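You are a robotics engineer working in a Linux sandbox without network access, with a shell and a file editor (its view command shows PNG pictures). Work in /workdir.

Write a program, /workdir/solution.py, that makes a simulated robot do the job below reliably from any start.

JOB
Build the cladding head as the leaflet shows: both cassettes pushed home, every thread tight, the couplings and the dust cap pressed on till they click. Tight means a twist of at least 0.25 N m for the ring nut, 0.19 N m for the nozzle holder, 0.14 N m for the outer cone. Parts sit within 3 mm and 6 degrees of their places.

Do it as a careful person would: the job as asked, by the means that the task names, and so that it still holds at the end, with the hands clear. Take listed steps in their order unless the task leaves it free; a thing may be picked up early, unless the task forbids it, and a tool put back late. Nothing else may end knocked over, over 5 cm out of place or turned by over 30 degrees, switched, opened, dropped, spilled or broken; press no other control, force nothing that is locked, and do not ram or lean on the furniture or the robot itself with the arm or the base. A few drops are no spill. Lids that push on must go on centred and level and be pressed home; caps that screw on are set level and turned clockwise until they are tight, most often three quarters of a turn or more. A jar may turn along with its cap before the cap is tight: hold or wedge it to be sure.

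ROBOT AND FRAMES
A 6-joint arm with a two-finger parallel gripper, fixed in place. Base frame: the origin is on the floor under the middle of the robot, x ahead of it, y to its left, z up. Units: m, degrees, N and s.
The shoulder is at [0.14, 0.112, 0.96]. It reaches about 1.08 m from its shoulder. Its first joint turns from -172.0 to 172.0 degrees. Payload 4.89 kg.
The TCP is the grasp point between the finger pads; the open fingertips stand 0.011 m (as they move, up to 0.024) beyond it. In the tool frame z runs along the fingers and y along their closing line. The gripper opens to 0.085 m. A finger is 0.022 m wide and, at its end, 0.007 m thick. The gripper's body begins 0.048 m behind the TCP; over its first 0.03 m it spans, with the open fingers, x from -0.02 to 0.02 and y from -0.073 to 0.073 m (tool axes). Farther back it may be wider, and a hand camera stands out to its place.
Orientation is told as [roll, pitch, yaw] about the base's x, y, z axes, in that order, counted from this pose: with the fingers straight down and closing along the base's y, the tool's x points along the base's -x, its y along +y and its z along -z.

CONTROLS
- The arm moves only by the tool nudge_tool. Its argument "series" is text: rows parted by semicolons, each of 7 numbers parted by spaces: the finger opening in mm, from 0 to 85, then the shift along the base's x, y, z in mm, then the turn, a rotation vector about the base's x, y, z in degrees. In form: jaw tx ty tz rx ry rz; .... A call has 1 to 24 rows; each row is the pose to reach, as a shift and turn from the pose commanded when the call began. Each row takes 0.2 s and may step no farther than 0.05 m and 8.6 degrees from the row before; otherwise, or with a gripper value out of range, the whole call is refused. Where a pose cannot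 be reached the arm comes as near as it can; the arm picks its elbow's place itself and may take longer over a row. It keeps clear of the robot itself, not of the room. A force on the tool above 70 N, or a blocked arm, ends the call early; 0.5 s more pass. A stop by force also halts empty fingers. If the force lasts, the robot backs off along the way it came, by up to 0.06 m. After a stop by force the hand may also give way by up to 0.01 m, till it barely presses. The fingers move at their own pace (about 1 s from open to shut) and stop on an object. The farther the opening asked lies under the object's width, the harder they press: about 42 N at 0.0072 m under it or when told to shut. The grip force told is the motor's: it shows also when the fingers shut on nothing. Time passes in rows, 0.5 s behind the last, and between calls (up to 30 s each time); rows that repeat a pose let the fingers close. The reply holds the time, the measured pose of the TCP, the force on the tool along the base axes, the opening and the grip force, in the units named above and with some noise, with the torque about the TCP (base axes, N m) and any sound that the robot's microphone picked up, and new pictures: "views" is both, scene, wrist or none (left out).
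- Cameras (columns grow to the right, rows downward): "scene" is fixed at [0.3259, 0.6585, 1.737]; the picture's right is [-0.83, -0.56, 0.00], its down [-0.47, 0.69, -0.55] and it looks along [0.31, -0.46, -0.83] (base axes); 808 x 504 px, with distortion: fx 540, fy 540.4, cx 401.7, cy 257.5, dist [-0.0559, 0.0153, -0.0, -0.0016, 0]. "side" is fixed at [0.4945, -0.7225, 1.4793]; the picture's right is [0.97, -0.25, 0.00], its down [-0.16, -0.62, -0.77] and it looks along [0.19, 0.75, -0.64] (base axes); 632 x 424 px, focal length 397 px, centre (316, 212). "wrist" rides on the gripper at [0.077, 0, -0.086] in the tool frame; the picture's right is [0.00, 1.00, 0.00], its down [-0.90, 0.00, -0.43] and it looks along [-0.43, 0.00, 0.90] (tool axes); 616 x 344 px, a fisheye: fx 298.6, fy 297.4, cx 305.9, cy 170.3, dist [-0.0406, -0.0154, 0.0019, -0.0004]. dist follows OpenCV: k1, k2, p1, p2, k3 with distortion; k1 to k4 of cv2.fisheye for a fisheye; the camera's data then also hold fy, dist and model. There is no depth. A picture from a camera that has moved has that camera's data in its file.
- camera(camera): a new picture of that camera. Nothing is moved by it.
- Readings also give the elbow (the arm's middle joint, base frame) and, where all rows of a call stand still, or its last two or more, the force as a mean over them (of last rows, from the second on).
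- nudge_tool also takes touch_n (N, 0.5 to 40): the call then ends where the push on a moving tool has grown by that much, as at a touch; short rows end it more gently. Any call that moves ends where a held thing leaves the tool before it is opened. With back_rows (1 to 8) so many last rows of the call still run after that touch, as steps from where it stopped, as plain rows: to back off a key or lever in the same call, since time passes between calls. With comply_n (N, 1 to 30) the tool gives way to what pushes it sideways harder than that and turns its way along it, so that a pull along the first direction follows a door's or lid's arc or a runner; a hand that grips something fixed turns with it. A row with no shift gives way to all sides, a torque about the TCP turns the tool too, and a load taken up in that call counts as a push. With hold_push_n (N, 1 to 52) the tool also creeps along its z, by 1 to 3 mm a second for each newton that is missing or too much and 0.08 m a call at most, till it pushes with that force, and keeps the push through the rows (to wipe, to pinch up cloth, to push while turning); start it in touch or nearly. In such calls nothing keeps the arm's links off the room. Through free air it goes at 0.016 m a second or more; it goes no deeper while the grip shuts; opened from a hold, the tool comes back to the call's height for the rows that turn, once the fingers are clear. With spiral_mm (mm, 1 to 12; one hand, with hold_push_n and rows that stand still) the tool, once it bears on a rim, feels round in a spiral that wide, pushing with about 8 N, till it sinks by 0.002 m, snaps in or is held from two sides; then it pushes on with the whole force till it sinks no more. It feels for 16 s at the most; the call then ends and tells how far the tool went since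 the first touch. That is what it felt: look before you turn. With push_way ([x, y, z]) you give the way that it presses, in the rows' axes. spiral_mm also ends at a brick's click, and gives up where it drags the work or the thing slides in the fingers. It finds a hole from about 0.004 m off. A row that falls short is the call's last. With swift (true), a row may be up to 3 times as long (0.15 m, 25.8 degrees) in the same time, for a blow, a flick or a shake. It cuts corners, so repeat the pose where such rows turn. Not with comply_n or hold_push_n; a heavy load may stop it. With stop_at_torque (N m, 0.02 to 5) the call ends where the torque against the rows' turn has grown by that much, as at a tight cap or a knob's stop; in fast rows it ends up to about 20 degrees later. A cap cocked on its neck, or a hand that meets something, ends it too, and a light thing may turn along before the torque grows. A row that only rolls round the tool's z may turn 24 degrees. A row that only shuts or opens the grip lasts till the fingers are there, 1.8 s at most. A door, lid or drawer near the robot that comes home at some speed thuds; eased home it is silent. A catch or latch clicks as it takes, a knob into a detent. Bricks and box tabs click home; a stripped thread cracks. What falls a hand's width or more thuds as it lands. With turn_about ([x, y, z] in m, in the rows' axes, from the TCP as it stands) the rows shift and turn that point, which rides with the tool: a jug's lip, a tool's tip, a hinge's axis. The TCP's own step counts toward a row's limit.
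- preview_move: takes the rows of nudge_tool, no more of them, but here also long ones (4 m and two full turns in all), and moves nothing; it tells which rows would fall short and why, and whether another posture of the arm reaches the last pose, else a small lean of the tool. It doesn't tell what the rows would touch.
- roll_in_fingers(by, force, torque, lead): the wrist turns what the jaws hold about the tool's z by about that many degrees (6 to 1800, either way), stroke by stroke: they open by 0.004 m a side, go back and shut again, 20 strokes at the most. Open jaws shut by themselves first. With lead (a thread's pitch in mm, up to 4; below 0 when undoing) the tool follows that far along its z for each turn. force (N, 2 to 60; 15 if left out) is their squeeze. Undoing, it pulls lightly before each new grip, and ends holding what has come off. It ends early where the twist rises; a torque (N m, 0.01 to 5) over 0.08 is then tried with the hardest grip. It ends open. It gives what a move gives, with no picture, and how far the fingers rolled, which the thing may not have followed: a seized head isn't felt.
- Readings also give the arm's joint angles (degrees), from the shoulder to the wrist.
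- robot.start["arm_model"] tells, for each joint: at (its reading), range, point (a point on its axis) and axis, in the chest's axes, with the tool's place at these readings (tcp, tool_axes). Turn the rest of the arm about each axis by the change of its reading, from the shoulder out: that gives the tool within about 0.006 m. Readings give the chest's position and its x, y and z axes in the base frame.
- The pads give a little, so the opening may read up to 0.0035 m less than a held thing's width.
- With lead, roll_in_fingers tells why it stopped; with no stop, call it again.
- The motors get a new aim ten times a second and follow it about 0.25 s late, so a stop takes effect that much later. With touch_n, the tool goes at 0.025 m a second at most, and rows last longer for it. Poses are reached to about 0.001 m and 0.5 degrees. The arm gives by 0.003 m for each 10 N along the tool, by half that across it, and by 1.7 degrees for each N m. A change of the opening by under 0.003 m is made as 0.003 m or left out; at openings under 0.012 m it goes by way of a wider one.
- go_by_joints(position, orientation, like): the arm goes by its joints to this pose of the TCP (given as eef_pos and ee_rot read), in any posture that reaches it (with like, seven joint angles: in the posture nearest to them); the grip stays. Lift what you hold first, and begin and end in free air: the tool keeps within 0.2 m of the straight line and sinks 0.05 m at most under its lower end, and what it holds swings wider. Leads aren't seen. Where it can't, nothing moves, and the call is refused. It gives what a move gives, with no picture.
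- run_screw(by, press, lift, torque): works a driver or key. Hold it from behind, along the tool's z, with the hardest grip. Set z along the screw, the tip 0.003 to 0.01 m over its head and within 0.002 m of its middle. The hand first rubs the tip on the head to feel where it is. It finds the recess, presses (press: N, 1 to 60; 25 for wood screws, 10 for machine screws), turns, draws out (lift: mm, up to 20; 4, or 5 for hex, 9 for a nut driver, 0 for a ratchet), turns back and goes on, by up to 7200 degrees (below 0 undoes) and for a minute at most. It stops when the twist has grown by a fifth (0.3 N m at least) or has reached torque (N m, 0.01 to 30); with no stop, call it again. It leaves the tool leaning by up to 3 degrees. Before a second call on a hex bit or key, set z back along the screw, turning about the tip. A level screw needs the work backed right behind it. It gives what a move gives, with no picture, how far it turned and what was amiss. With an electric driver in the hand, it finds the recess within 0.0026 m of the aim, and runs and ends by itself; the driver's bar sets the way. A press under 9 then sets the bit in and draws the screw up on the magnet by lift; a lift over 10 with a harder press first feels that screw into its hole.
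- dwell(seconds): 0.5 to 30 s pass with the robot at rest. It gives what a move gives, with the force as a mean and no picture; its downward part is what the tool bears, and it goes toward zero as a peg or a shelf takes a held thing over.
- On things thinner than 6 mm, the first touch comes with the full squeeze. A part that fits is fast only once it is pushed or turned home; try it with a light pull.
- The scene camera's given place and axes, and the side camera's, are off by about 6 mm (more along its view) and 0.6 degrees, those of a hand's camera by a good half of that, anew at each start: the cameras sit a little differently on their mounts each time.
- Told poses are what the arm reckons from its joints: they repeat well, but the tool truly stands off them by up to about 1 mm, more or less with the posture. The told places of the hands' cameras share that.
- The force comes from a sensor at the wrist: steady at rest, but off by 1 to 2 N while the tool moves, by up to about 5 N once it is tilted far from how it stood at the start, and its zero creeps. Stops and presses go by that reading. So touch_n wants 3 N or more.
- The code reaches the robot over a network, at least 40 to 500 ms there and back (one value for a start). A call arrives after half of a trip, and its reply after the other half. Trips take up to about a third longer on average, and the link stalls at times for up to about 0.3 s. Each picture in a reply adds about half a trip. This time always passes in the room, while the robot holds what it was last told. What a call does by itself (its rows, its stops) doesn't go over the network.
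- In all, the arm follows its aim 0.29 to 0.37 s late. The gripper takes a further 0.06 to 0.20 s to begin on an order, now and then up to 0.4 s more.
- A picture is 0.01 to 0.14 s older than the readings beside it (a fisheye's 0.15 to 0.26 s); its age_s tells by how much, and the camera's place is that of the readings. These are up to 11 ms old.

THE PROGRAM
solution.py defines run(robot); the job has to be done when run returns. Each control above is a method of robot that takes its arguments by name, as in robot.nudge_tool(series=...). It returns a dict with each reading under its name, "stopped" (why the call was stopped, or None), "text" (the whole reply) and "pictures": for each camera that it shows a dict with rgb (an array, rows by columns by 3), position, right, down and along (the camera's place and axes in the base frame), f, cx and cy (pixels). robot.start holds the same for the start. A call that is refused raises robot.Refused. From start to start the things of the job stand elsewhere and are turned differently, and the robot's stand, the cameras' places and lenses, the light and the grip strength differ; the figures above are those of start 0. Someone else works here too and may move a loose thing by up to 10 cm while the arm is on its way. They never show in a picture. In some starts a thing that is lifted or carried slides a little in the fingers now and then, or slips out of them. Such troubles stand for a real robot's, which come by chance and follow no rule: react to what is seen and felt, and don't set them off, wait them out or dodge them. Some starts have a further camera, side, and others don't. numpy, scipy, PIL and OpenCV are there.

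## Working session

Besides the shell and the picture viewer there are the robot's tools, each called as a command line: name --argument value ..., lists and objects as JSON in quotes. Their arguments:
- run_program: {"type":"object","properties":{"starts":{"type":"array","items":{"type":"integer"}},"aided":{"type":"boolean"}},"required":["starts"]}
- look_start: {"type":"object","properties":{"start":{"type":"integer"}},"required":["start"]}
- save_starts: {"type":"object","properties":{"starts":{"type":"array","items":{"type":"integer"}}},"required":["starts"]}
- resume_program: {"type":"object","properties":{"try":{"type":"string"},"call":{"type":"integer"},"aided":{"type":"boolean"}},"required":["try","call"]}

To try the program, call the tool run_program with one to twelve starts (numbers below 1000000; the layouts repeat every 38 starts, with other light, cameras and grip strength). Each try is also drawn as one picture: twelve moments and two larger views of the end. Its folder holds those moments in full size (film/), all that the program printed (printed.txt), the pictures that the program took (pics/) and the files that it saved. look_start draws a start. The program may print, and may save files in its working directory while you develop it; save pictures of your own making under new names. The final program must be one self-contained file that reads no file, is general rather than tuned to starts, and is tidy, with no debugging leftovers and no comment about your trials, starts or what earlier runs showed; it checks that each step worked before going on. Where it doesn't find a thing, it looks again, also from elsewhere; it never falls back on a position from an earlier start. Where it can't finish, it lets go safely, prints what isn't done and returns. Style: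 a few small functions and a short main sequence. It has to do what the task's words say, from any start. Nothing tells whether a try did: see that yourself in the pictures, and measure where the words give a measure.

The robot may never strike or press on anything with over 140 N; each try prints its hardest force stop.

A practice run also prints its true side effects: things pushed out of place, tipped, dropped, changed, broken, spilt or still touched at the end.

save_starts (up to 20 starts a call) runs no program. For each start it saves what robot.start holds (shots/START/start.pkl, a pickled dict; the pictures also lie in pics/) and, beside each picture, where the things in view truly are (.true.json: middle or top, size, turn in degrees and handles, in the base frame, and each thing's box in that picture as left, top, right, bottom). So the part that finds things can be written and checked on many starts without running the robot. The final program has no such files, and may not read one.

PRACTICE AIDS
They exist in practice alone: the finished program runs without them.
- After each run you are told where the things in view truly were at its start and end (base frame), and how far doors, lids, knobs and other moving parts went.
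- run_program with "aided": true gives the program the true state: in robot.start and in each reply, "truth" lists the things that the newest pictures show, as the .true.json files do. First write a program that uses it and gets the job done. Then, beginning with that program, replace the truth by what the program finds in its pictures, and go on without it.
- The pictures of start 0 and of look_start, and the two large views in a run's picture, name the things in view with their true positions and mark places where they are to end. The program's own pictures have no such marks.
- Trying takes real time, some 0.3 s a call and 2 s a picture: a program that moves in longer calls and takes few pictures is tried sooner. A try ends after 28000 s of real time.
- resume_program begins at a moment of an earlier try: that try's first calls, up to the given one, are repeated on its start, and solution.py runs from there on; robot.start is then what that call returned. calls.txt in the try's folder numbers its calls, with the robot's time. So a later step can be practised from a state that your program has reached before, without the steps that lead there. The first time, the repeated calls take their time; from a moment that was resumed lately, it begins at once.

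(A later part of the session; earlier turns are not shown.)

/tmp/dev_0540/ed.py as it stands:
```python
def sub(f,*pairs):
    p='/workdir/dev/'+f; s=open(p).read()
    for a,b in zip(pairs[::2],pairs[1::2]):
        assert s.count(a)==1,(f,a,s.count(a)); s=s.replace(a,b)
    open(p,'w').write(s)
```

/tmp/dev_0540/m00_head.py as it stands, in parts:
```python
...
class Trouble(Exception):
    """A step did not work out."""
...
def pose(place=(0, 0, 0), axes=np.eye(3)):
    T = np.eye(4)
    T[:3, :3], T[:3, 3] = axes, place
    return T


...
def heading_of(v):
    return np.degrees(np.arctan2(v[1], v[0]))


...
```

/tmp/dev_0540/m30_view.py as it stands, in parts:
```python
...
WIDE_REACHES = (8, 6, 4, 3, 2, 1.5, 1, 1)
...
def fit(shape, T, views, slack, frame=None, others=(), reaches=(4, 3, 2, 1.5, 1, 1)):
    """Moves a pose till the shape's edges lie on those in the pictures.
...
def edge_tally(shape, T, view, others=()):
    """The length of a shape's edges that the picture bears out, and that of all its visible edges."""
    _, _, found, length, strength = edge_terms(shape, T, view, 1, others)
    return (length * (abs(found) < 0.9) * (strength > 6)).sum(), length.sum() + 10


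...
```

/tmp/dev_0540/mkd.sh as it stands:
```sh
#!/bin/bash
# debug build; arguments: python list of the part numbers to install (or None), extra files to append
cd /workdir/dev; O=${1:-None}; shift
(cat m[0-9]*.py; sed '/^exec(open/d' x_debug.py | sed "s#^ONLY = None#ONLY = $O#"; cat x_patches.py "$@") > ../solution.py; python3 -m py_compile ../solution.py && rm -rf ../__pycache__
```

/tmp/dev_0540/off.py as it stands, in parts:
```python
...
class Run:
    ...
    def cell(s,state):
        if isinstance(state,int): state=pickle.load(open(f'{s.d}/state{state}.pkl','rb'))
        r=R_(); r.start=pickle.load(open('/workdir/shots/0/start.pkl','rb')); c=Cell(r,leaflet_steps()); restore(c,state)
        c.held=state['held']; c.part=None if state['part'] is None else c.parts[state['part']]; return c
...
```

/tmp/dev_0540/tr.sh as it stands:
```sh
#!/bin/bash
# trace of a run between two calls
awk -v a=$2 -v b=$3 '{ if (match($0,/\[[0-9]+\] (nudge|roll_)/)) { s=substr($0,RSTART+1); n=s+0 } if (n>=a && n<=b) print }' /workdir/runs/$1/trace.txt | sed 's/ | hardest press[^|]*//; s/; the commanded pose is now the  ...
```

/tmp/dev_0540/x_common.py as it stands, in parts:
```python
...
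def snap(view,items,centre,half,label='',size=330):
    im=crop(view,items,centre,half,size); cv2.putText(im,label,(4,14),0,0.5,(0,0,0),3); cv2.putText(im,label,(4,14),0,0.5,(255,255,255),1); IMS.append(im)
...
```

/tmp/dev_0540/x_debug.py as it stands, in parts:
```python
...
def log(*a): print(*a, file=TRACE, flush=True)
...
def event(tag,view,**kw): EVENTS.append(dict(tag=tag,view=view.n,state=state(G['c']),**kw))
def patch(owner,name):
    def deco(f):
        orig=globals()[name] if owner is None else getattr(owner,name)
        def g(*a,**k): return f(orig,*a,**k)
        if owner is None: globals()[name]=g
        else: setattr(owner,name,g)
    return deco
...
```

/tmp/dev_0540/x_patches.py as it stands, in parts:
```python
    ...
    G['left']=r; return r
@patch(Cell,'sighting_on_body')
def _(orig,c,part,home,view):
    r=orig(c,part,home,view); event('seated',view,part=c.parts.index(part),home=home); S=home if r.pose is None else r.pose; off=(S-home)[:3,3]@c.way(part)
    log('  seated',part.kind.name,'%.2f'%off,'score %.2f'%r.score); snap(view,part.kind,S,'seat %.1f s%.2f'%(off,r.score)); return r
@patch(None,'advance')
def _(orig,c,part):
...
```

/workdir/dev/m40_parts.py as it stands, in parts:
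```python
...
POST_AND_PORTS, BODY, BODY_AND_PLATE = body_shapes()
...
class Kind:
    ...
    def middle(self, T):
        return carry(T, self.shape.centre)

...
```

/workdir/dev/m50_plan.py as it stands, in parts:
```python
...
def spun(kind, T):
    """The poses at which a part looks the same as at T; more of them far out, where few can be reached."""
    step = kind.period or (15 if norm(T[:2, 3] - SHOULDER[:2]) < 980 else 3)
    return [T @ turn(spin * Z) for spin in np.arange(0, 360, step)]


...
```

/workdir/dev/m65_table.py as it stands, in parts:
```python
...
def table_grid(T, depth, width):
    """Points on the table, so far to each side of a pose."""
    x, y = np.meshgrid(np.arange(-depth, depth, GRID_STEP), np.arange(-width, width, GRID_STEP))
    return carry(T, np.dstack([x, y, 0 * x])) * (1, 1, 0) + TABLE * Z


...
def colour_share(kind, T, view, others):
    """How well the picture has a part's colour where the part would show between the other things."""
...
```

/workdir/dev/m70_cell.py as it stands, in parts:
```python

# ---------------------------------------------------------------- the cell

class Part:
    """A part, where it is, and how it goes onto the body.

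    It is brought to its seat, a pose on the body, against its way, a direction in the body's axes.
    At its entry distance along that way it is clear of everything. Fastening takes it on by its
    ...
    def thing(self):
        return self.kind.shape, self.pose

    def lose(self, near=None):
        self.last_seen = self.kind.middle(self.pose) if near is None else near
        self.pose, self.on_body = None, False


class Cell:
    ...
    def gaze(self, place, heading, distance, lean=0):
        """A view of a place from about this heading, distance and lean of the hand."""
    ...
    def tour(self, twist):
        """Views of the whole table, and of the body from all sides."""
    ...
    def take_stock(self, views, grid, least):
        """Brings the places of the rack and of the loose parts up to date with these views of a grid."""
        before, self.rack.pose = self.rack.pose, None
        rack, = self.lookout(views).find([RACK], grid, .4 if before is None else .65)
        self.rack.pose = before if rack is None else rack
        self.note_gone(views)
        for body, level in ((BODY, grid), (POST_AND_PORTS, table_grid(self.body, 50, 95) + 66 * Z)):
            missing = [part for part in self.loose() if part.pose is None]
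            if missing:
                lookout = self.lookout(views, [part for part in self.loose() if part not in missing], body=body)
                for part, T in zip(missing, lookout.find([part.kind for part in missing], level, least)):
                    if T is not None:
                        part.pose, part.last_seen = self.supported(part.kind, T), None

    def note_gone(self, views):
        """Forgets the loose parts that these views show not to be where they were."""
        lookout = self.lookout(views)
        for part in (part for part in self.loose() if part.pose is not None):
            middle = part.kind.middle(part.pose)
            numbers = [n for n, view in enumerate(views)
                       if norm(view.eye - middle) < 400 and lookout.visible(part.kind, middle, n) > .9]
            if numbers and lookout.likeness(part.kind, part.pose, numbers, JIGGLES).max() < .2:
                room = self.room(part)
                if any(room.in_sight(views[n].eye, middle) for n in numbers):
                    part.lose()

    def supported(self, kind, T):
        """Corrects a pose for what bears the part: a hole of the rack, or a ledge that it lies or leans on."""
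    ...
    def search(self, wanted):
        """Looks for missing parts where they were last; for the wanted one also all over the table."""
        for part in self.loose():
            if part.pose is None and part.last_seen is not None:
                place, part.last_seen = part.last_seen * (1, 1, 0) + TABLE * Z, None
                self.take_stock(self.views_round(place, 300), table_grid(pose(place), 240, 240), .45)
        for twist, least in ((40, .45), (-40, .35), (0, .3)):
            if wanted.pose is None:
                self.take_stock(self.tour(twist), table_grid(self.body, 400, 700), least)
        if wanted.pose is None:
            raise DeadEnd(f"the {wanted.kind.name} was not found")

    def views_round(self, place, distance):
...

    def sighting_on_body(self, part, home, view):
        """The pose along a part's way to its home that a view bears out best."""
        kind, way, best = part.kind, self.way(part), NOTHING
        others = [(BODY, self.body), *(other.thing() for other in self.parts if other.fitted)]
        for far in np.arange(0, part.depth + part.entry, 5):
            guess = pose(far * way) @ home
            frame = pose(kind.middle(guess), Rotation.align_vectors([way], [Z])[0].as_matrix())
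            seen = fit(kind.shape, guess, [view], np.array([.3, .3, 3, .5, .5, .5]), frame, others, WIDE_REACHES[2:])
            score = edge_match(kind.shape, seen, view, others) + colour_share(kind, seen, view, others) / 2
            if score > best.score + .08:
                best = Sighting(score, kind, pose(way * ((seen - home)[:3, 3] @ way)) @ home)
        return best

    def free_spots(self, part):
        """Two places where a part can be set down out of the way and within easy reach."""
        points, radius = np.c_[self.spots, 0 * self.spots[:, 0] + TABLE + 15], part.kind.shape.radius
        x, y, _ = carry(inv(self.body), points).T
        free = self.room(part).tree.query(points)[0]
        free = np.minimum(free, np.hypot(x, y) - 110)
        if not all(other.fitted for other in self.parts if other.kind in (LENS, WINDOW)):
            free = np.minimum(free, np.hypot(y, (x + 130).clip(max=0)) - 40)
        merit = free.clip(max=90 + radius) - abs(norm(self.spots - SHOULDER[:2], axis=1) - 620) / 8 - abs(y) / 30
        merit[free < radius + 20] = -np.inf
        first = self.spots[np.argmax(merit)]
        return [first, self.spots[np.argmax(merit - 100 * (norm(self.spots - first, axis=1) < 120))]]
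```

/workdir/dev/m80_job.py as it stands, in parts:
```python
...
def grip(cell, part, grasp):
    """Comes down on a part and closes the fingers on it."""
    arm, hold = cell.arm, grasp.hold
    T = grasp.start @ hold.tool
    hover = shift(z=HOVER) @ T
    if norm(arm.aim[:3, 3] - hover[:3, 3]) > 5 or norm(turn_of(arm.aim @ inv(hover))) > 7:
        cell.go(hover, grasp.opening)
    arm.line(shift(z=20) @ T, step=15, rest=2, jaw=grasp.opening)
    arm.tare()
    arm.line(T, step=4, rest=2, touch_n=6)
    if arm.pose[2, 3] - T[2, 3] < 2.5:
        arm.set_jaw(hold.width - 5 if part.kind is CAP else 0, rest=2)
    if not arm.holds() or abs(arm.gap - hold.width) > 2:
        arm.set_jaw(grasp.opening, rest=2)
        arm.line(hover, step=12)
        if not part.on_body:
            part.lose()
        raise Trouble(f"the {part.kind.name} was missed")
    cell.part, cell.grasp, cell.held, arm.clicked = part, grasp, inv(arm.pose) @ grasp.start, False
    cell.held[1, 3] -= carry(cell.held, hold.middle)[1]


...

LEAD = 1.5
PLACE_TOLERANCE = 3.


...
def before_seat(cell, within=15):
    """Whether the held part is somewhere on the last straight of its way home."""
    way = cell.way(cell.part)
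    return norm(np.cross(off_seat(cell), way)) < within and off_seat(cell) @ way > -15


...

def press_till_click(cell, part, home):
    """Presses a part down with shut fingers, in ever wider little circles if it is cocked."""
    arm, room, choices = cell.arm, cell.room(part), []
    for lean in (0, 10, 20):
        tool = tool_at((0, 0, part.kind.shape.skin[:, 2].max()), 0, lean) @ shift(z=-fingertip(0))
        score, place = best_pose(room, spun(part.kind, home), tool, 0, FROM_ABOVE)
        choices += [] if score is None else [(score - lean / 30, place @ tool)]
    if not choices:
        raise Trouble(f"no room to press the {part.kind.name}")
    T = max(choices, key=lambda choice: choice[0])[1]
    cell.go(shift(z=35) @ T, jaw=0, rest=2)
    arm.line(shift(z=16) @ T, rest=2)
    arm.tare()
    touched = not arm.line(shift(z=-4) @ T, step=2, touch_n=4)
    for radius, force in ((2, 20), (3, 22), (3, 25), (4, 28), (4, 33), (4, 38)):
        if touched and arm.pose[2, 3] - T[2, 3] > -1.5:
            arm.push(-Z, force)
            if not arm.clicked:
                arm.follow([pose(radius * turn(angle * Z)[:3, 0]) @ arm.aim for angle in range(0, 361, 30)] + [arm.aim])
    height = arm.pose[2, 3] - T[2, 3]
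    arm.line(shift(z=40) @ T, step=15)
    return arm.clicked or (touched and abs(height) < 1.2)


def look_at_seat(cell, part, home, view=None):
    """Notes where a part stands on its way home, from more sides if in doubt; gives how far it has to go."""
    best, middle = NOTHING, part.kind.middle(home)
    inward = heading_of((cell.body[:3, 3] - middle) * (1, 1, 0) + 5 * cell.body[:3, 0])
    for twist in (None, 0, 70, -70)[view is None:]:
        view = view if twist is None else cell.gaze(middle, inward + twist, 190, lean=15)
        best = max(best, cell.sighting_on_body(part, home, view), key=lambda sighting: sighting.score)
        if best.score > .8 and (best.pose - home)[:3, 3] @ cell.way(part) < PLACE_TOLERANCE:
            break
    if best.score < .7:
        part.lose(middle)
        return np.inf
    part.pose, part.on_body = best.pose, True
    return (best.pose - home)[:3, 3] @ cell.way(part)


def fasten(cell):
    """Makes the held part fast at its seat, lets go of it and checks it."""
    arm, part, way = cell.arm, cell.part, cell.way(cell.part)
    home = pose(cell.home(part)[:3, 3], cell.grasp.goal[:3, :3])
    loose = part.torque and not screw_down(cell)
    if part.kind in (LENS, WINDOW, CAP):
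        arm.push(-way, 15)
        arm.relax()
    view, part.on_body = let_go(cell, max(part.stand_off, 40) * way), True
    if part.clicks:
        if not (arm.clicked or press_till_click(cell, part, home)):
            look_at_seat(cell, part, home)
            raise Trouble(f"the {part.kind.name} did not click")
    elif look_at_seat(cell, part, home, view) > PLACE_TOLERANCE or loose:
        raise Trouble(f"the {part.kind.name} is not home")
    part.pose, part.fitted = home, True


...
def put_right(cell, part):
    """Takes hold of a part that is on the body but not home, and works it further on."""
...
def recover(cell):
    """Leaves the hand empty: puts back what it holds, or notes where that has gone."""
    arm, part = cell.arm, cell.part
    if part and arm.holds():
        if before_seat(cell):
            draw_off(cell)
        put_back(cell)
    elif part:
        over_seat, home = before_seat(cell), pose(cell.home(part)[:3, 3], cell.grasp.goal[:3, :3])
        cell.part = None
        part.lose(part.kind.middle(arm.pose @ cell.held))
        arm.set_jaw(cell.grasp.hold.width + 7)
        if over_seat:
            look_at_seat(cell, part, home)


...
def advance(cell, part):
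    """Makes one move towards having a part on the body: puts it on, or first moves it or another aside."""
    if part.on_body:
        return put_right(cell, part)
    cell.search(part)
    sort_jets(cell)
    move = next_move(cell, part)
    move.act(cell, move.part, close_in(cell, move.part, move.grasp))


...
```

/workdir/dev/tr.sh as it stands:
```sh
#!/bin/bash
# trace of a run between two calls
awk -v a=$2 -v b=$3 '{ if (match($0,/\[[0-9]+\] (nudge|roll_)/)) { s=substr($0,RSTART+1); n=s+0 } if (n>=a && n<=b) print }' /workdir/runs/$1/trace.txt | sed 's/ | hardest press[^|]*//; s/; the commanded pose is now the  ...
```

View /workdir/v/a.png

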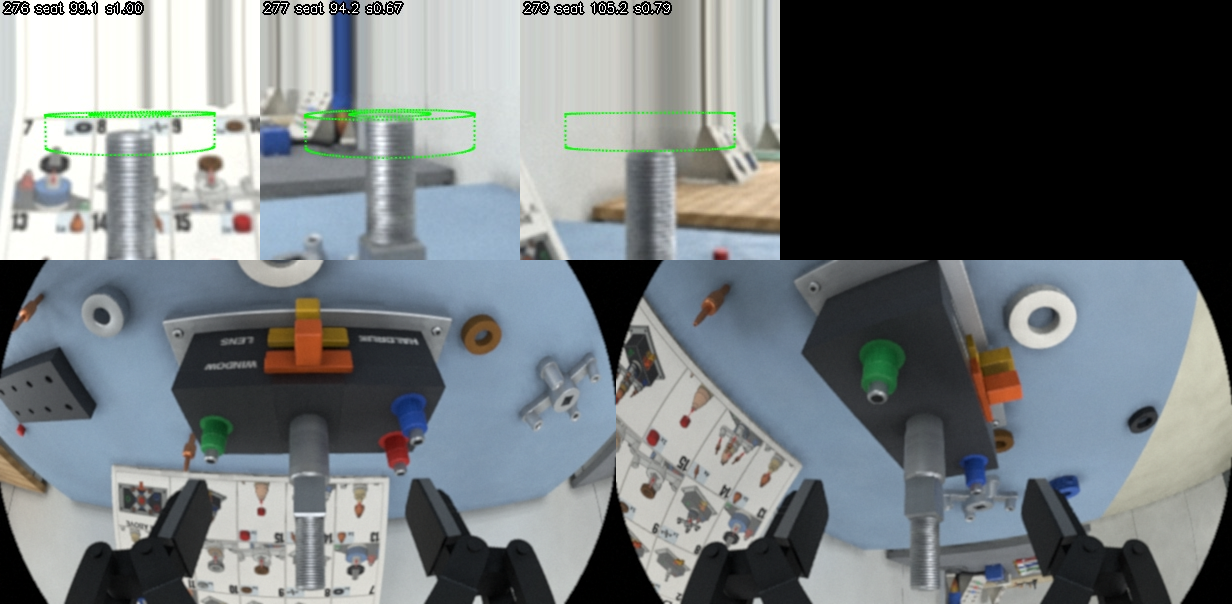

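```bash
cd /workdir; dev/tr.sh 028_start13 140 153 170; echo; dev/tr.sh 028_start19 219 242 170
```

```text
[140]  p [754.6 312.  897. ] gap 0.0/0.00 g 35 F [ 0.1 -0.2  0.1] 
== 4 green coupling call 140 t 373
PLAN 0.1s green coupling seat -0.14 -0.14 30d 60u w 16 open 30 from (699 44 747.9 t90 h-34)
[141]  p [717.2  57.2 987.9] gap 30.0/29.8 g 0 F [ 0.6 -1.   0.2] 
[142]  p [709.9  36.7 818.5] gap 30.0/29.8 g 0 F [ 0.2 -1.2  0.5] 
confirm green coupling [-0.79  0.07  0.  ] [ 0.   -0.   -0.05] match 0.73 like 0.66
[143]  p [709.2  35.9 787.9] gap 30.0/29.8 g 0 F [ 0.5 -1.2  0.3] 
[144] touch_n=6 p [709.2  36.2 768.6] gap 30.0/29.8 g 0 F [ 0.2 -1.3  0.3] 
[145]  p [709.2  36.2 768.7] gap 0.0/0.00 g 35 F [-0.1 -1.3  0.5] 
[146]  p [709.2  36.2 768.7] gap 30.0/29.8 g 0 F [-0.1 -1.4  0.3] 
[147]  p [709.3  36.6 817.9] gap 30.0/29.8 g 0 F [ 0.3 -1.6 -0.5] 
LOST green coupling grip
TROUBLE Trouble('the green coupling was missed')
[148]  p [688.2  78.9 909. ] gap 85.2/85.0 g 0 F [ 0.3 -1.   0.2] 
[149]  p [677.7  91.3 924.6] gap 85.2/85.0 g 0 F [ 0.8 -0.3 -0.1] 
[150]  p [646.6  40.8 924.4] gap 85.2/85.0 g 0 F [ 0.6 -0.3  0.5] 
[151]  p [684.4  -6.6 925. ] gap 85.2/85.0 g 0 F [-0.1  0.   0.3] 
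STOCK of 3 views rack (775 -81 750.0 t0 h-0)
SEARCHED green coupling (764 30 747.9 t90 h4)
PLAN 0.6s green coupling SET_ASIDE (710 -335 747.9 t90 h108) -0.40 0.49 10u 10u w 41 open 55 from (764 30 747.9 t90 h4)
[152]  p [764.1  29.9 843.2] gap 55.2/55.0 g 0 F [ 0.8 -0.4  0.6] 
[153]  p [763.7  30.3 816.5] gap 55.2/55.0 g 0 F [ 1.  -0.4  0.9] 
confirm green coupling [ 0.47 -0.17 -0.  ] [0.   0.   0.29] match 0.61 like 0.74

[219]  p [774.8 251.  861.7] gap 53.3/53.0 g 0 F [-1.2 -0.1  0.2] 
[220]  p [774.6 250.2 948. ] gap 53.3/53.0 g 0 F [-0.9 -0.9 -0.2] 
seated spacer ring 1.77 score 0.96
== 8 jet carrier call 220 t 656
PLAN 1.1s jet carrier seat 1.24 1.24 0d 0d w 44 open 58 from (737 552 754.9 t0 h3)
[221]  p [737.6 552.6 824.2] gap 58.5/58.2 g 0 F [-1.1  0.1  0.9] 
confirm jet carrier [ 0.14  0.71 -0.  ] [-0.   -0.   -0.04] match 0.85 like 0.74
[222]  p [736.9 553.3 794.4] gap 58.5/58.2 g 0 F [-1.4 -0.3  0.6] 
[223] touch_n=6 p [736.8 553.3 774.3] gap 58.5/58.2 g 0 F [-0.7 -0.4  0.7] 
[224]  p [736.8 553.3 774.4] gap 0.0/0.00 g 31 F [-0.4 -0.4  0.8] 
[225]  p [736.8 553.3 774.4] gap 58.0/58.2 g 0 F [-0.6 -0.3  0.5] 
[226]  p [737.4 552.8 825.2] gap 58.0/58.2 g 0 F [-0.5 -0.8 -0.2] 
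LOST jet carrier grip
TROUBLE Trouble('the jet carrier was missed')
[227]  p [692.7 579.8 925.5] gap 84.8/85.0 g 0 F [-0.6  0.2  0.2] 
[228]  p [696.7 519.2 924.5] gap 84.8/85.0 g 0 F [-0.8  0.1  0.3] 
[229]  p [754.5 504.  925.1] gap 84.8/85.0 g 0 F [-0.8  0.2 -0.2] 
STOCK of 3 views rack (775 -80 750.0 t0 h0)
SEARCHED jet carrier (737 621 754.9 t0 h2)
PLAN 1.1s jet carrier seat 1.11 1.11 10d 10d w 44 open 58 from (737 621 754.9 t0 h2)
[230]  p [741.4 621.3 825.4] gap 58.0/58.2 g 0 F [-0.9 -0.9 -0.3] 
confirm jet carrier [ 0.23  0.24 -0.  ] [-0.    0.    0.04] match 0.84 like 0.70
[231]  p [742.1 621.4 795.3] gap 58.0/58.2 g 0 F [-1.6  0.   0. ] 
[232] touch_n=6 p [742.1 621.2 775.3] gap 58.0/58.2 g 0 F [-0.8  0.2 -0.3] 
[233]  p [741.9 621.  775.5] gap 43.9/0.00 g 37 F [-1.4 -0.2  1.2] 
[234]  p [742.1 621.1 783.5] gap 43.9/0.00 g 37 F [-0.9  0.  -2.2] 
[235]  p [741.8 621.6 825.9] gap 43.9/0.00 g 37 F [ 0.  -0.7 -3.1] 
![236]  p [771.1 557.5 854.1] gap 0.0/0.00 g 11 F [-1.1  0.6  0. ] stopped in row 5: the held thing left the tool
TROUBLE Trouble('the jet carrier slipped out')
LOST jet carrier recover
[237]  p [771.2 557.5 854.1] gap 51.5/51.2 g 0 F [-1.   0.3 -0.1] 
[238]  p [721.6 584.8 925.2] gap 85.3/85.0 g 0 F [-0.4 -0.4 -0.2] 
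[239]  p [725.9 525.4 924.4] gap 85.3/85.0 g 0 F [-0.9 -0.8  1.1] 
[240]  p [782.  508.  924.8] gap 85.3/85.0 g 0 F [-0.8 -0.1  0.6] 
STOCK of 3 views rack (775 -80 750.0 t0 h0)
SEARCHED jet carrier (749 599 754.9 t0 h1)
PLAN 1.1s jet carrier seat 1.05 1.05 10u 10u w 44 open 58 from (749 599 754.9 t0 h1)
[241]  p [755.6 590.3 839.7] gap 58.5/58.2 g 0 F [-0.4 -0.5  0.4] 
[242]  p [749.3 603.4 825.5] gap 58.5/58.2 g 0 F [-0.5 -0.4  0.1] 
confirm jet carrier [ 0.5   0.33 -0.  ] [-0.   -0.    0.01] match 0.77 like 0.77
```

```bash
cd /workdir/dev; python3 - <<'E'
exec(open('/workdir/dev/ed.py').read())
s=open('m80_job.py').read()
a=s.index('def look_at_seat'); b=s.index('def fasten')
s=s[:a]+s[b:]; open('m80_job.py','w').write(s)
sub('m80_job.py',
"""        if not part.on_body:
            part.lose()
        raise Trouble(f"the {part.kind.name} was missed")""","""        part.lose()
        raise Trouble(f"the {part.kind.name} was missed")""",
"LEAD = 1.5\nPLACE_TOLERANCE = 3.\n","LEAD = 1.5\n",
"def press_till_click(cell, part, home):","def press_till_click(cell, part):",
"spun(part.kind, home), tool, 0","spun(part.kind, cell.home(part)), tool, 0",
"""    home = pose(cell.home(part)[:3, 3], cell.grasp.goal[:3, :3])
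    loose =""","    loose =",
"""        if not (arm.clicked or press_till_click(cell, part, home)):
            look_at_seat(cell, part, home)
""","""        if not (arm.clicked or press_till_click(cell, part)):
            cell.look_at_seat(part)
""",
"elif look_at_seat(cell, part, home, view) > PLACE_TOLERANCE or loose:","elif not cell.look_at_seat(part, view) or loose:",
"part.pose, part.fitted = home, True","part.pose, part.fitted = cell.home(part), True",
"""        over_seat, home = before_seat(cell), pose(cell.home(part)[:3, 3], cell.grasp.goal[:3, :3])
        cell.part = None
""","""        over_seat, cell.part = before_seat(cell), None
""",
"            look_at_seat(cell, part, home)\n","            cell.look_at_seat(part)\n",
"""    if part.on_body:
        return put_right(cell, part)
    cell.search(part)
""","""    cell.search(part)
    if part.on_body:
        return put_right(cell, part)
""")
s=open('m70_cell.py').read()
a=s.index('    def sighting_on_body'); b=s.index('    def free_spots')
s=s[:a]+'''    def on_its_way(self, part, views):
        """How far from its home, along its way there, these views show a part best, and how well they do."""
        kind, way, home, best = part.kind, self.way(part), self.home(part), (np.inf, 0)
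        others = [(BODY, self.body), *(other.thing() for other in self.parts if other.fitted)]
        for far in np.arange(0, part.depth + part.entry, 5):
            guess = pose(far * way) @ home
            frame = pose(kind.middle(guess), Rotation.align_vectors([way], [Z])[0].as_matrix())
            seen = fit(kind.shape, guess, views, np.array([.3, .3, 3, .5, .5, .5]), frame, others, WIDE_REACHES[2:])
            edges = np.divide(*np.sum([edge_tally(kind.shape, seen, view, others) for view in views], axis=0))
            score = edges + np.mean([colour_share(kind, seen, view, others) for view in views]) / 2
            if score > best[1] + .08:
                best = (seen - home)[:3, 3] @ way, score
        return best

    def views_of_seat(self, part):
        place = part.kind.middle(self.home(part)) + part.entry / 2 * self.way(part)
        inward = heading_of(self.body[:3, 3] - place + 5 * self.body[:3, 0])
        return [self.gaze(place, inward + twist, 180 + part.entry / 4, lean=15) for twist in (-60, 0, 60)]

    def look_at_seat(self, part, view=None):
        """Notes where a part stands on its way home, from more sides if in doubt; True if it is there."""
        far, score = (np.inf, 0) if view is None else self.on_its_way(part, [view])
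        if score < .8 or far > PLACE_TOLERANCE:
            far, score = self.on_its_way(part, self.views_of_seat(part))
        if score < .7:
            part.lose(part.kind.middle(self.home(part)))
            return False
        part.pose, part.on_body = pose(far * self.way(part)) @ self.home(part), True
        return far < PLACE_TOLERANCE

'''+s[b:]; open('m70_cell.py','w').write(s)
sub('m70_cell.py',
"""# ---------------------------------------------------------------- the cell

""","""# ---------------------------------------------------------------- the cell

PLACE_TOLERANCE = 3.


""",
"""                    if T is not None:
                        part.pose, part.last_seen = self.supported(part.kind, T), None
""","""                    if T is not None:
                        part.pose, part.last_seen = self.supported(part.kind, T), None
                        part.on_body = self.threaded(part)

    def threaded(self, part):
        \"\"\"Whether a part stands in line with its seat, on the last straight of its way there.\"\"\"
        off = inv(self.home(part)) @ part.pose
        along = off[:3, 3] @ (inv(part.seat)[:3, :3] @ part.way)
        return off[2, 2] > .9 and norm(off[:3, 3]) ** 2 - along ** 2 < 6 ** 2 and -5 < along < part.entry
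""",
"""        for twist, least in ((40, .45), (-40, .35), (0, .3)):
            if wanted.pose is None:
                self.take_stock(self.tour(twist), table_grid(self.body, 400, 700), least)
""","""        for twist, least in ((40, .45), (-40, .35), (0, .3)):
            if wanted.pose is None:
                self.take_stock(self.tour(twist), table_grid(self.body, 400, 700), least)
            if wanted.pose is None:
                self.look_at_seat(wanted)
""")
sub('x_patches.py',
"""@patch(Cell,'sighting_on_body')
def _(orig,c,part,home,view):
    r=orig(c,part,home,view); event('seated',view,part=c.parts.index(part),home=home); S=home if r.pose is None else r.pose; off=(S-home)[:3,3]@c.way(part)
    log('  seated',part.kind.name,'%.2f'%off,'score %.2f'%r.score); snap(view,part.kind,S,'seat %.1f s%.2f'%(off,r.score)); return r
""","""@patch(Cell,'on_its_way')
def _(orig,c,part,views):
    r=orig(c,part,views); home=c.home(part); event('seated',views[-1],views=[v.n for v in views],part=c.parts.index(part),home=home,result=r); S=pose(min(r[0],200)*c.way(part))@home
    log('  seated',part.kind.name,len(views),'views %.2f score %.2f'%r)
    for view in views: snap(view,part.kind,S,'seat %.1f s%.2f'%r)
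    return r
""")
E
cat > x11.py <<'E'
@patch(None,'install')
def _(orig,c,part):
    if part.fitted: return
    def probe(tag):
        try:
            f=part.fitted; part.fitted=False; r=c.on_its_way(part,c.views_of_seat(part)); EVENTS[-1]['truth']=tag; part.fitted=f; log('PROBE',tag,part.kind.name,'%.1f %.2f'%r)
        except Trouble as e: log('PROBE trouble',e)
    probe('absent'); orig(c,part); probe('present')
E
./mkd.sh None x11.py; echo ok
```

```text
ok
```

run_program --starts '[17,21,25,26]'

```text
start 17: the program ran to its end; ended at 1930 s after 526 calls; force stops 0; side effects: none; picture: runs/029_start17/film.png
truly, at the start (base frame, m): lens cassette middle [0.671, 0.477, 0.747], turned 176.0 degrees; window cassette middle [0.636, 0.143, 0.747], turned 14.0 degrees; insulator ring middle [0.741, 0.722, 0.745], turned -104.0 degrees; cooling jacket middle [0.7, 0.615, 0.751], turned 155.0 degrees; spacer ring middle [0.593, 0.463, 0.745], turned 103.0 degrees; jet carrier middle [0.838, 0.593, 0.755], turned 16.0 degrees; gas diffuser middle [0.787, 0.439, 0.745], turned -93.0 degrees; inner cone middle [0.688, -0.143, 0.758], turned -112.0 degrees; powder jet middle [0.665, 0.036, 0.764], turned -83.0 degrees; powder jet middle [0.932, 0.17, 0.764], turned -53.0 degrees; powder jet middle [0.785, -0.165, 0.764], turned -62.0 degrees; powder jet middle [0.717, 0.07, 0.764], turned 91.0 degrees; blue coupling middle [0.879, 0.113, 0.748], turned -67.0 degrees; red coupling middle [0.972, 0.255, 0.748], turned -40.0 degrees; green coupling middle [1.061, -0.098, 0.748], turned 77.0 degrees; ring nut middle [0.754, 0.146, 0.747], turned 57.0 degrees
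truly, at the end (base frame, m): lens cassette middle [0.802, 0.3, 0.765], turned -90.0 degrees; window cassette middle [0.801, 0.3, 0.789], turned -90.0 degrees; insulator ring middle [0.825, 0.3, 0.811], turned -70.0 degrees; cooling jacket middle [0.825, 0.3, 0.827], turned 156.0 degrees; spacer ring middle [0.825, 0.3, 0.843], turned 87.0 degrees; jet carrier middle [0.825, 0.3, 0.863], turned 0.0 degrees; gas diffuser middle [0.825, 0.3, 0.877], turned -138.0 degrees; inner cone middle [0.825, 0.3, 0.936], turned -179.0 degrees; powder jet middle [0.86, 0.265, 0.883], turned -114.0 degrees; powder jet middle [0.79, 0.335, 0.883], turned -99.0 degrees; powder jet middle [0.79, 0.265, 0.883], turned 13.0 degrees; powder jet middle [0.86, 0.335, 0.883], turned 155.0 degrees; blue coupling middle [0.805, 0.362, 0.813], turned -152.0 degrees; red coupling middle [0.845, 0.362, 0.812], turned 165.0 degrees; green coupling middle [0.825, 0.238, 0.813], turned -111.0 degrees; ring nut middle [0.825, 0.3, 0.889], turned 48.0 degrees
  trouble at 252: the jet carrier did not come along
  trouble at 350: the inner cone slipped out
The cladding head is built.
calls 526 clock 1930 real 1079 cpu 125

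start 21: the program ran to its end; ended at 1978 s after 501 calls; force stops 0; side effects: none; picture: runs/029_start21/film.png
truly, at the start (base frame, m): lens cassette middle [0.591, 0.44, 0.747], turned 96.0 degrees; window cassette middle [0.89, -0.07, 0.747], turned -11.0 degrees; insulator ring middle [0.592, 0.268, 0.745], turned 114.0 degrees; cooling jacket middle [0.617, 0.53, 0.751], turned -129.0 degrees; spacer ring middle [0.717, 0.625, 0.745], turned -173.0 degrees; jet carrier middle [0.774, 0.476, 0.755], turned -92.0 degrees; gas diffuser middle [0.75, 0.342, 0.745], turned -146.0 degrees; inner cone middle [0.685, -0.002, 0.758], turned -42.0 degrees; powder jet middle [0.668, -0.043, 0.764], turned -86.0 degrees; powder jet middle [0.78, 0.057, 0.764], turned -93.0 degrees; powder jet middle [0.879, -0.186, 0.764], turned 59.0 degrees; powder jet middle [0.882, 0.078, 0.764], turned 41.0 degrees; blue coupling middle [0.704, -0.088, 0.748], turned -86.0 degrees; red coupling middle [0.641, 0.087, 0.748], turned 72.0 degrees; green coupling middle [0.686, 0.107, 0.748], turned 93.0 degrees; ring nut middle [0.661, 0.183, 0.747], turned -19.0 degrees
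truly, at the end (base frame, m): lens cassette middle [0.752, 0.2, 0.765], turned -90.0 degrees; window cassette middle [0.751, 0.2, 0.789], turned -90.0 degrees; insulator ring middle [0.775, 0.201, 0.811], turned 54.0 degrees; cooling jacket middle [0.775, 0.201, 0.827], turned -159.0 degrees; spacer ring middle [0.774, 0.2, 0.843], turned 142.0 degrees; jet carrier middle [0.775, 0.201, 0.863], turned -90.0 degrees; gas diffuser middle [0.775, 0.2, 0.877], turned 168.0 degrees; inner cone middle [0.775, 0.2, 0.936], turned -42.0 degrees; powder jet middle [0.81, 0.166, 0.883], turned -117.0 degrees; powder jet middle [0.74, 0.236, 0.883], turned -138.0 degrees; powder jet middle [0.74, 0.166, 0.883], turned 119.0 degrees; powder jet middle [0.81, 0.235, 0.883], turned 87.0 degrees; blue coupling middle [0.755, 0.262, 0.813], turned 35.0 degrees; red coupling middle [0.795, 0.263, 0.813], turned 96.0 degrees; green coupling middle [0.775, 0.138, 0.813], turned -60.0 degrees; ring nut middle [0.775, 0.2, 0.889], turned -26.0 degrees
The cladding head is built.
calls 501 clock 1978 real 1067 cpu 120

start 25: the program ran to its end; ended at 2321 s after 583 calls; force stops 0; side effects: none; picture: runs/029_start25/film.png
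truly, at the start (base frame, m): lens cassette middle [0.615, 0.422, 0.747], turned -43.0 degrees; window cassette middle [0.554, -0.113, 0.747], turned -22.0 degrees; insulator ring middle [0.742, 0.412, 0.745], turned 4.0 degrees; cooling jacket middle [0.867, 0.396, 0.751], turned 91.0 degrees; spacer ring middle [0.63, 0.558, 0.745], turned -66.0 degrees; jet carrier middle [0.912, 0.565, 0.755], turned 143.0 degrees; gas diffuser middle [0.757, 0.516, 0.745], turned -102.0 degrees; inner cone middle [0.644, -0.141, 0.758], turned 10.0 degrees; powder jet middle [0.838, 0.003, 0.764], turned -167.0 degrees; powder jet middle [0.626, -0.081, 0.764], turned 10.0 degrees; powder jet middle [0.604, 0.178, 0.764], turned -45.0 degrees; powder jet middle [0.674, 0.085, 0.764], turned 156.0 degrees; blue coupling middle [0.646, 0.133, 0.748], turned 0.0 degrees; red coupling middle [0.863, 0.165, 0.748], turned 32.0 degrees; green coupling middle [0.697, -0.151, 0.748], turned -104.0 degrees; ring nut middle [0.643, 0.275, 0.747], turned 27.0 degrees
truly, at the end (base frame, m): lens cassette middle [0.751, 0.2, 0.765], turned -90.0 degrees; window cassette middle [0.752, 0.2, 0.789], turned -90.0 degrees; insulator ring middle [0.775, 0.2, 0.811], turned -12.0 degrees; cooling jacket middle [0.775, 0.2, 0.827], turned 121.0 degrees; spacer ring middle [0.775, 0.2, 0.843], turned -96.0 degrees; jet carrier middle [0.775, 0.2, 0.863], turned 90.0 degrees; gas diffuser middle [0.775, 0.201, 0.877], turned -131.0 degrees; inner cone middle [0.775, 0.2, 0.936], turned 48.0 degrees; powder jet middle [0.809, 0.235, 0.883], turned -99.0 degrees; powder jet middle [0.81, 0.165, 0.883], turned -19.0 degrees; powder jet middle [0.74, 0.165, 0.883], turned 0.0 degrees; powder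 jet middle [0.74, 0.235, 0.883], turned 110.0 degrees; blue coupling middle [0.755, 0.262, 0.813], turned 177.0 degrees; red coupling middle [0.795, 0.262, 0.812], turned -120.0 degrees; green coupling middle [0.775, 0.138, 0.813], turned -138.0 degrees; ring nut middle [0.775, 0.2, 0.889], turned -17.0 degrees
  trouble at 107: the red coupling did not click
  trouble at 198: the green coupling was missed
  trouble at 337: the ring nut slipped out
  trouble at 347: the ring nut did not come along
The cladding head is built.
calls 583 clock 2321 real 1296 cpu 141

start 26: the program ran to its end; ended at 660 s after 136 calls; force stops 0; side effects: none; picture: runs/029_start26/film.png
truly, at the start (base frame, m): lens cassette middle [0.672, 0.167, 0.747], turned 90.0 degrees; window cassette middle [0.859, 0.053, 0.747], turned 151.0 degrees; insulator ring middle [0.653, 0.37, 0.745], turned -165.0 degrees; cooling jacket middle [0.895, 0.333, 0.751], turned 41.0 degrees; spacer ring middle [0.556, 0.403, 0.745], turned 70.0 degrees; jet carrier middle [0.78, 0.673, 0.755], turned -162.0 degrees; gas diffuser middle [0.633, 0.463, 0.745], turned 168.0 degrees; inner cone middle [0.612, 0.009, 0.758], turned -54.0 degrees; powder jet middle [0.543, -0.2, 0.764], turned -57.0 degrees; powder jet middle [0.699, -0.181, 0.764], turned -94.0 degrees; powder jet middle [0.884, -0.041, 0.764], turned -55.0 degrees; powder jet middle [0.69, -0.007, 0.764], turned 150.0 degrees; blue coupling middle [0.567, 0.011, 0.748], turned 109.0 degrees; red coupling middle [0.656, -0.115, 0.748], turned 86.0 degrees; green coupling middle [0.922, 0.163, 0.748], turned -132.0 degrees; ring nut middle [0.579, 0.128, 0.747], turned 111.0 degrees
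truly, at the end (base frame, m): lens cassette middle [0.672, 0.167, 0.747], turned 90.0 degrees; window cassette middle [0.859, 0.053, 0.747], turned 151.0 degrees; insulator ring middle [0.653, 0.37, 0.745], turned -165.0 degrees; cooling jacket middle [0.895, 0.333, 0.751], turned 41.0 degrees; spacer ring middle [0.556, 0.403, 0.745], turned 70.0 degrees; jet carrier middle [0.78, 0.673, 0.755], turned -162.0 degrees; gas diffuser middle [0.633, 0.463, 0.745], turned 168.0 degrees; inner cone middle [0.612, 0.009, 0.758], turned -54.0 degrees; powder jet middle [0.543, -0.2, 0.764], turned -57.0 degrees; powder jet middle [0.699, -0.181, 0.764], turned -94.0 degrees; powder jet middle [0.884, -0.041, 0.764], turned -55.0 degrees; powder jet middle [0.69, -0.007, 0.764], turned 150.0 degrees; blue coupling middle [0.567, 0.011, 0.748], turned 109.0 degrees; red coupling middle [0.656, -0.115, 0.748], turned 86.0 degrees; green coupling middle [0.922, 0.163, 0.748], turned -132.0 degrees; ring nut middle [0.579, 0.128, 0.747], turned 111.0 degrees
Stopped: the lens cassette could not be taken. Not done: lens cassette, window cassette, red coupling, blue coupling, green coupling, insulator ring, cooling jacket, spacer ring, jet carrier, gas diffuser, ring nut, nozzle holder, inner cone, outer cone, powder jet, powder jet, powder jet, powder jet, dust cap.
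calls 136 clock 660 real 432 cpu 116
```

```bash
cd /workdir; dev/tr.sh 029_start26 14 40 170; python3 - <<'E'
import re,collections
S=collections.defaultdict(list)
for n in (17,21,25):
    for l in open(f'/workdir/runs/029_start{n}/trace.txt'):
        m=re.match(r'PROBE (absent|present) (.*) (\S+) (\S+)$',l)
        if m: S[m[2],m[1]].append(f'{m[4]}@{m[3]}')
        elif l.startswith('PROBE'): print(l)
for k in dict.fromkeys(k for k,_ in S): print(k.ljust(16),'absent',' '.join(S[k,'absent']),'| present',' '.join(S[k,'present']))
E
```

```text
[14]  p [790.1 183.5 954.7] gap 85.2/85.0 g 0 F [-0.1 -0.5  0.3] 
SURVEY 32s body [775.32 199.96 739.83  -0.01  -0.     0.01] mount [ 1.04  0.61 -8.4   0.31 -0.35  0.34] leaf [207.42 -12.01   1.75] rack (775 -130 750.0 t0 h-0)
lens cassette (672 167 747.5 t0 h-180)
window cassette (859 53 747.5 t0 h-119)
red coupling (656 -116 747.9 t90 h-94)
blue coupling (568 10 747.9 t90 h-72)
green coupling (922 162 747.9 t90 h47)
insulator ring (653 370 745.0 t0 h-0)
cooling jacket (895 332 751.0 t0 h1)
spacer ring (556 403 745.0 t0 h-0)
jet carrier (780 672 754.9 t0 h18)
gas diffuser (633 462 745.0 t0 h-0)
ring nut (579 127 747.0 t0 h-0)
nozzle holder (634 298 754.0 t0 h-0)
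inner cone (612 9 758.2 t0 h-0)
outer cone (638 -44 751.6 t110 h131)
powder jet (700 -181 763.7 t0 h-0)
powder jet (691 -8 763.8 t0 h-0)
powder jet (543 -200 763.8 t0 h0)
powder jet (884 -41 763.7 t0 h-0)
dust cap (891 -92 746.9 t0 h-0)
[15]  p [716.2 222.7 931.9] gap 85.2/85.0 g 0 F [ 0.2 -0.8 -0.1] 
[16]  p [705.5 226.8 851.7] gap 85.2/85.0 g 0 F [ 0.  -0.8 -0.1] 
[17]  p [690.5 200.2 851.7] gap 85.2/85.0 g 0 F [ 0.2 -0.6 -0.1] 
[18]  p [705.4 172.9 852.2] gap 85.2/85.0 g 0 F [0.  0.9 0.3] 
seated lens cassette 3 views 1.53 score 0.24
PROBE absent lens cassette 1.5 0.24
== 0 lens cassette call 18 t 91
PLAN 3.5s lens cassette SET_ASIDE (585 -360 747.5 t0 h41) 0.25 1.03 0d 0u w 14 open 28 from (672 167 747.5 t0 h-180)
[19]  p [706.  166.4 815.9] gap 27.6/27.8 g 0 F [ 0.  -0.1  0.4] 
confirm lens cassette [0.04 0.35 0.  ] [-0.   -0.    0.08] match 0.97 like 0.60
LOST powder jet note_gone
TROUBLE Changed('a neighbour has been moved')
[20]  p [868.6   9.4 925. ] gap 85.2/85.0 g 0 F [-0.2 -0.2 -0.1] 
[21]  p [832.6 -38.6 924.8] gap 85.2/85.0 g 0 F [0.1 0.4 0.4] 
[22]  p [864.1 -88.9 924.7] gap 85.2/85.0 g 0 F [-0.1 -0.2  0. ] 
STOCK of 3 views rack (775 -130 750.0 t0 h-0)
SEARCHED powder jet (884 -41 763.7 t0 h0)
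PLAN 1.0s lens cassette SET_ASIDE (585 -360 747.5 t0 h41) 0.25 1.02 0d 0u w 14 open 28 from (672 167 747.5 t0 h-180)
[23]  p [705.5 167.5 816.2] gap 27.6/27.8 g 0 F [0.3 0.2 0.3] 
confirm lens cassette [-0.02  0.02 -0.  ] [ 0.    0.   -0.14] match 0.99 like 0.61
LOST powder jet note_gone
TROUBLE Changed('a neighbour has been moved')
[24]  p [869.    8.2 925.1] gap 85.2/85.0 g 0 F [0.1 0.5 0.1] 
[25]  p [832.9 -38.6 924.9] gap 85.2/85.0 g 0 F [0.3 0.7 0. ] 
[26]  p [863.5 -89.2 924.7] gap 85.2/85.0 g 0 F [-0.2  0.7  0. ] 
STOCK of 3 views rack (775 -130 750.0 t0 h-0)
SEARCHED powder jet (884 -41 763.7 t0 h0)
PLAN 1.0s lens cassette SET_ASIDE (585 -360 747.5 t0 h41) 0.25 1.03 0d 0u w 14 open 28 from (672 167 747.5 t0 h180)
[27]  p [706.3 167.6 816.8] gap 27.6/27.8 g 0 F [0.  0.5 1. ] 
confirm lens cassette [ 0.09 -0.08  0.  ] [ 0.   -0.    0.11] match 0.98 like 0.58
LOST powder jet note_gone
TROUBLE Changed('a neighbour has been moved')
[28]  p [868.6   7.8 924.3] gap 85.2/85.0 g 0 F [ 0.  -0.3  0.6] 
[29]  p [832.3 -38.5 925.1] gap 85.2/85.0 g 0 F [ 0.4  0.1 -0.1] 
[30]  p [864.5 -88.8 924.8] gap 85.2/85.0 g 0 F [-0.5  0.5  0.2] 
STOCK of 3 views rack (775 -130 750.0 t0 h-0)
SEARCHED powder jet (884 -41 763.7 t0 h0)
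PLAN 0.9s lens cassette SET_ASIDE (585 -360 747.5 t0 h41) 0.25 1.01 0d 0u w 14 open 28 from (672 167 747.5 t0 h-180)
[31]  p [705.5 166.3 816.1] gap 28.0/27.8 g 0 F [0.2 0.4 0.6] 
confirm lens cassette [-0.23 -0.09  0.  ] [ 0.   -0.   -0.01] match 0.96 like 0.60
LOST powder jet note_gone
TROUBLE Changed('a neighbour has been moved')
[32]  p [869.1   8.9 925. ] gap 85.2/85.0 g 0 F [ 0.5 -0.2  0.3] 
[33]  p [832.6 -38.6 924.7] gap 85.2/85.0 g 0 F [ 0.4  0.8 -0.1] 
[34]  p [863.4 -89.3 924.3] gap 85.2/85.0 g 0 F [-0.1 -0.1  0.1] 
STOCK of 3 views rack (775 -130 750.0 t0 h-0)
SEARCHED powder jet (884 -41 763.7 t0 h0)
PLAN 1.0s lens cassette SET_ASIDE (585 -360 747.5 t0 h41) 0.25 1.04 0d 0u w 14 open 28 from (672 167 747.5 t0 h-180)
[35]  p [705.9 166.9 816.8] gap 28.0/27.8 g 0 F [0.3 0.3 0. ] 
confirm lens cassette [-0.12  0.05  0.  ] [ 0.   -0.   -0.14] match 0.99 like 0.64
LOST powder jet note_gone
TROUBLE Changed('a neighbour has been moved')
[36]  p [868.9   9.  924.9] gap 84.8/85.0 g 0 F [0.3 0.4 0.3] 
[37]  p [832.6 -39.  924.6] gap 84.8/85.0 g 0 F [ 0.   0.4 -0.7] 
[38]  p [863.7 -88.8 924.8] gap 84.8/85.0 g 0 F [-0.4  0.4  0. ] 
STOCK of 3 views rack (775 -130 750.0 t0 h-0)
SEARCHED powder jet (884 -41 763.7 t0 h0)
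PLAN 1.0s lens cassette SET_ASIDE (585 -360 747.5 t0 h41) 0.25 1.05 0d 0u w 14 open 28 from (672 167 747.5 t0 h180)
[39]  p [705.5 166.4 816.6] gap 28.0/27.8 g 0 F [ 0.1 -0.1  0.3] 
confirm lens cassette [0.19 0.16 0.  ] [ 0.   -0.   -0.01] match 0.96 like 0.60
LOST powder jet note_gone
TROUBLE Changed('a neighbour has been moved')
[40]  p [869.1   9.  924.8] gap 85.2/85.0 g 0 F [-0.2 -0.1  0.4] 
lens cassette    absent 0.20@6.5 0.14@1.2 0.23@-0.7 | present 1.05@0.2 1.12@0.8 1.12@1.4
window cassette  absent 0.17@1.2 0.22@1.3 0.24@1.5 | present 1.03@0.7 1.11@1.2 1.16@0.4
red coupling     absent 0.30@5.0 0.25@4.5 0.26@4.5 | present 1.06@0.1 1.13@0.2 1.18@0.2
blue coupling    absent 0.22@5.1 0.25@4.4 0.25@4.5 | present 0.93@0.3 1.07@0.3 1.05@0.0
green coupling   absent 0.23@4.7 0.23@4.6 0.22@3.9 | present 1.05@0.3 1.12@0.2 1.14@-0.2
insulator ring   absent 0.21@30.7 0.20@31.2 0.31@88.5 | present 1.23@-0.1 1.25@-0.2 1.24@-0.5
cooling jacket   absent 0.28@3.5 0.33@5.0 0.33@4.0 | present 1.16@-0.1 1.22@-0.2 1.24@-0.6
spacer ring      absent 0.35@-1.1 0.32@-0.9 0.32@-0.9 | present 0.94@0.3 1.04@-0.6 1.07@-0.4
jet carrier      absent 0.18@-3.2 0.21@-2.8 0.20@-3.3 | present 1.18@0.5 1.25@0.1 1.24@0.3
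gas diffuser     absent 0.17@-0.8 0.24@15.0 0.17@1.2 | present 1.05@0.9 1.20@0.3 1.21@0.2
ring nut         absent 0.41@-3.0 0.41@-3.6 0.38@-3.4 | present 1.01@0.2 1.15@0.4 1.13@0.1
nozzle holder    absent 0.13@0.4 0.18@1.1 0.19@0.2 | present 0.97@-0.3 1.06@-0.1 1.05@0.2
inner cone       absent 0.35@3.2 0.42@3.0 0.43@2.7 | present 1.02@-0.3 1.12@-0.5 1.07@-0.5
outer cone       absent 0.20@-5.4 0.23@14.8 0.23@14.5 | present 1.09@0.8 1.17@0.4 1.11@0.3
powder jet       absent 0.17@1.7 0.20@1.1 0.18@1.8 0.18@1.1 0.25@0.6 0.20@0.3 0.19@1.0 0.23@1.5 0.22@1.0 0.27@0.3 0.23@1.2 0.26@0.3 | present 1.05@-0.4 1.05@-1.0 1.08@-0.5 1.09@-1.2 1.13@0.4 1.11@-0.4 1.10@-0.3 1.07@-1.3 1.16@0.2 1.11@-0.7 1.13@-0.5 1.03@-1.0
dust cap         absent 0.23@1.8 0.35@1.6 0.32@1.6 | present 1.03@-0.5 1.13@-0.4 1.12@-0.7
```

```bash
cd /workdir; cat dev/off.py; python3 - <<'E'
import cv2
a=cv2.imread('runs/029_start26/views/19.png'); cv2.imwrite('v/a.png',cv2.resize(a,None,fx=1.6,fy=1.6,interpolation=cv2.INTER_CUBIC))
E
grep -c "note_gone" runs/02[3-9]*/trace.txt | grep -v ":0"
```

```text
import pickle,sys,time,json,glob,os
for m in sorted(glob.glob('/workdir/dev/m[0-9]*.py')): exec(compile(open(m).read(),m,'exec'))
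exec(open('/workdir/dev/truth.py').read())
_s=open('/workdir/dev/tools.py').read(); exec(_s[_s.index('np.set_printoptions'):_s.index('def fit_dims')])
class R_: pass
def logviews(path,mount=NOMINAL_MOUNT):
    out=[]
    for e in pickle.load(open(path,'rb')):
        r=R_(); r.start=e['r']; a=Arm(r); v=View(e['pic'],a.pose,a.gap,mount); v.tag=e['tag']; v.e=e; out.append(v)
    return out
def bgr(v): return np.clip(v.rgb,0,255).astype(np.uint8)[...,::-1].copy()
def d6(T): return np.r_[T[:3,3],turn_of(T)]
def draw(v,items,im=None):
    im=bgr(v) if im is None else im
    for k,(sh,T) in enumerate(items):
        for x,y in v.project(carry(T,sh.edge_points[sh.outline(carry(inv(T),v.eye))])): cv2.circle(im,(int(x*4),int(y*4)),2,(0,255,0),-1,cv2.LINE_AA,2)
    return im
STARTS=(1,4,6,14,15,22,23,30)
NAMES='STEEL DARK WHITE YELLOW ORANGE RED GREEN BLUE BROWN BRASS COPPER GLASS CLOTH'.split()
def load_start(n):
    body,M=pickle.load(open('/workdir/dev/cal.pkl','rb'))[n]
    return body,logviews(f'/workdir/runs/016_start{n}/log.pkl',M)
def render_full(shape,T,v):
    eye=carry(inv(T),v.eye); f=np.flatnonzero(shape.fronts(eye)); f=f[np.argsort(-norm(shape.faces[f].mean(1)-eye,axis=1))]
    im=np.full(v.rgb.shape[:2],255,np.uint8)
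    for q,c in zip(np.round(v.project(carry(T,shape.faces[f]))*8).astype(np.int32),shape.colours[f]): cv2.fillConvexPoly(im,q,int(c),shift=3)
    return im
_s=open('/workdir/dev/x_debug.py').read(); exec(_s[_s.index('def crop'):_s.index('def snap')]); exec(_s[_s.index('def restore'):_s.index('def event')])
class Run:
    def __init__(s,name):
        s.d=glob.glob(f'/workdir/runs/{name}')[0]; s.events=pickle.load(open(s.d+'/events.pkl','rb')); s.v={e['view']:e for e in s.events if e['tag']=='view'}
        s.last=[e for e in s.events if 'state' in e][-1]['state']
    def cell(s,state):
        if isinstance(state,int): state=pickle.load(open(f'{s.d}/state{state}.pkl','rb'))
        r=R_(); r.start=pickle.load(open('/workdir/shots/0/start.pkl','rb')); c=Cell(r,leaflet_steps()); restore(c,state)
        c.held=state['held']; c.part=None if state['part'] is None else c.parts[state['part']]; return c
    def view(s,n,tint=False):
        p=dict(s.v[n]['pic'],rgb=cv2.imread(s.d+'/views/%d.png'%n)[...,::-1])
        v=View(p,s.v[n]['tool'],s.v[n]['gap'],s.last['mount']); v.n=n
        if tint: v.tints=tints(v,s.last['cloth'])
        return v
def label(im,t): cv2.putText(im,t,(3,12),0,0.42,(0,0,0),3); cv2.putText(im,t,(3,12),0,0.42,(255,255,255),1); return im
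def show(ims,cols=6):
    ims=list(ims); ims+=[ims[0]*0]*(-len(ims)%cols); cv2.imwrite('/workdir/v/a.png',np.vstack([np.hstack(ims[i:i+cols]) for i in range(0,len(ims),cols)]))
runs/028_start11/trace.txt:3
runs/029_start26/trace.txt:30
```

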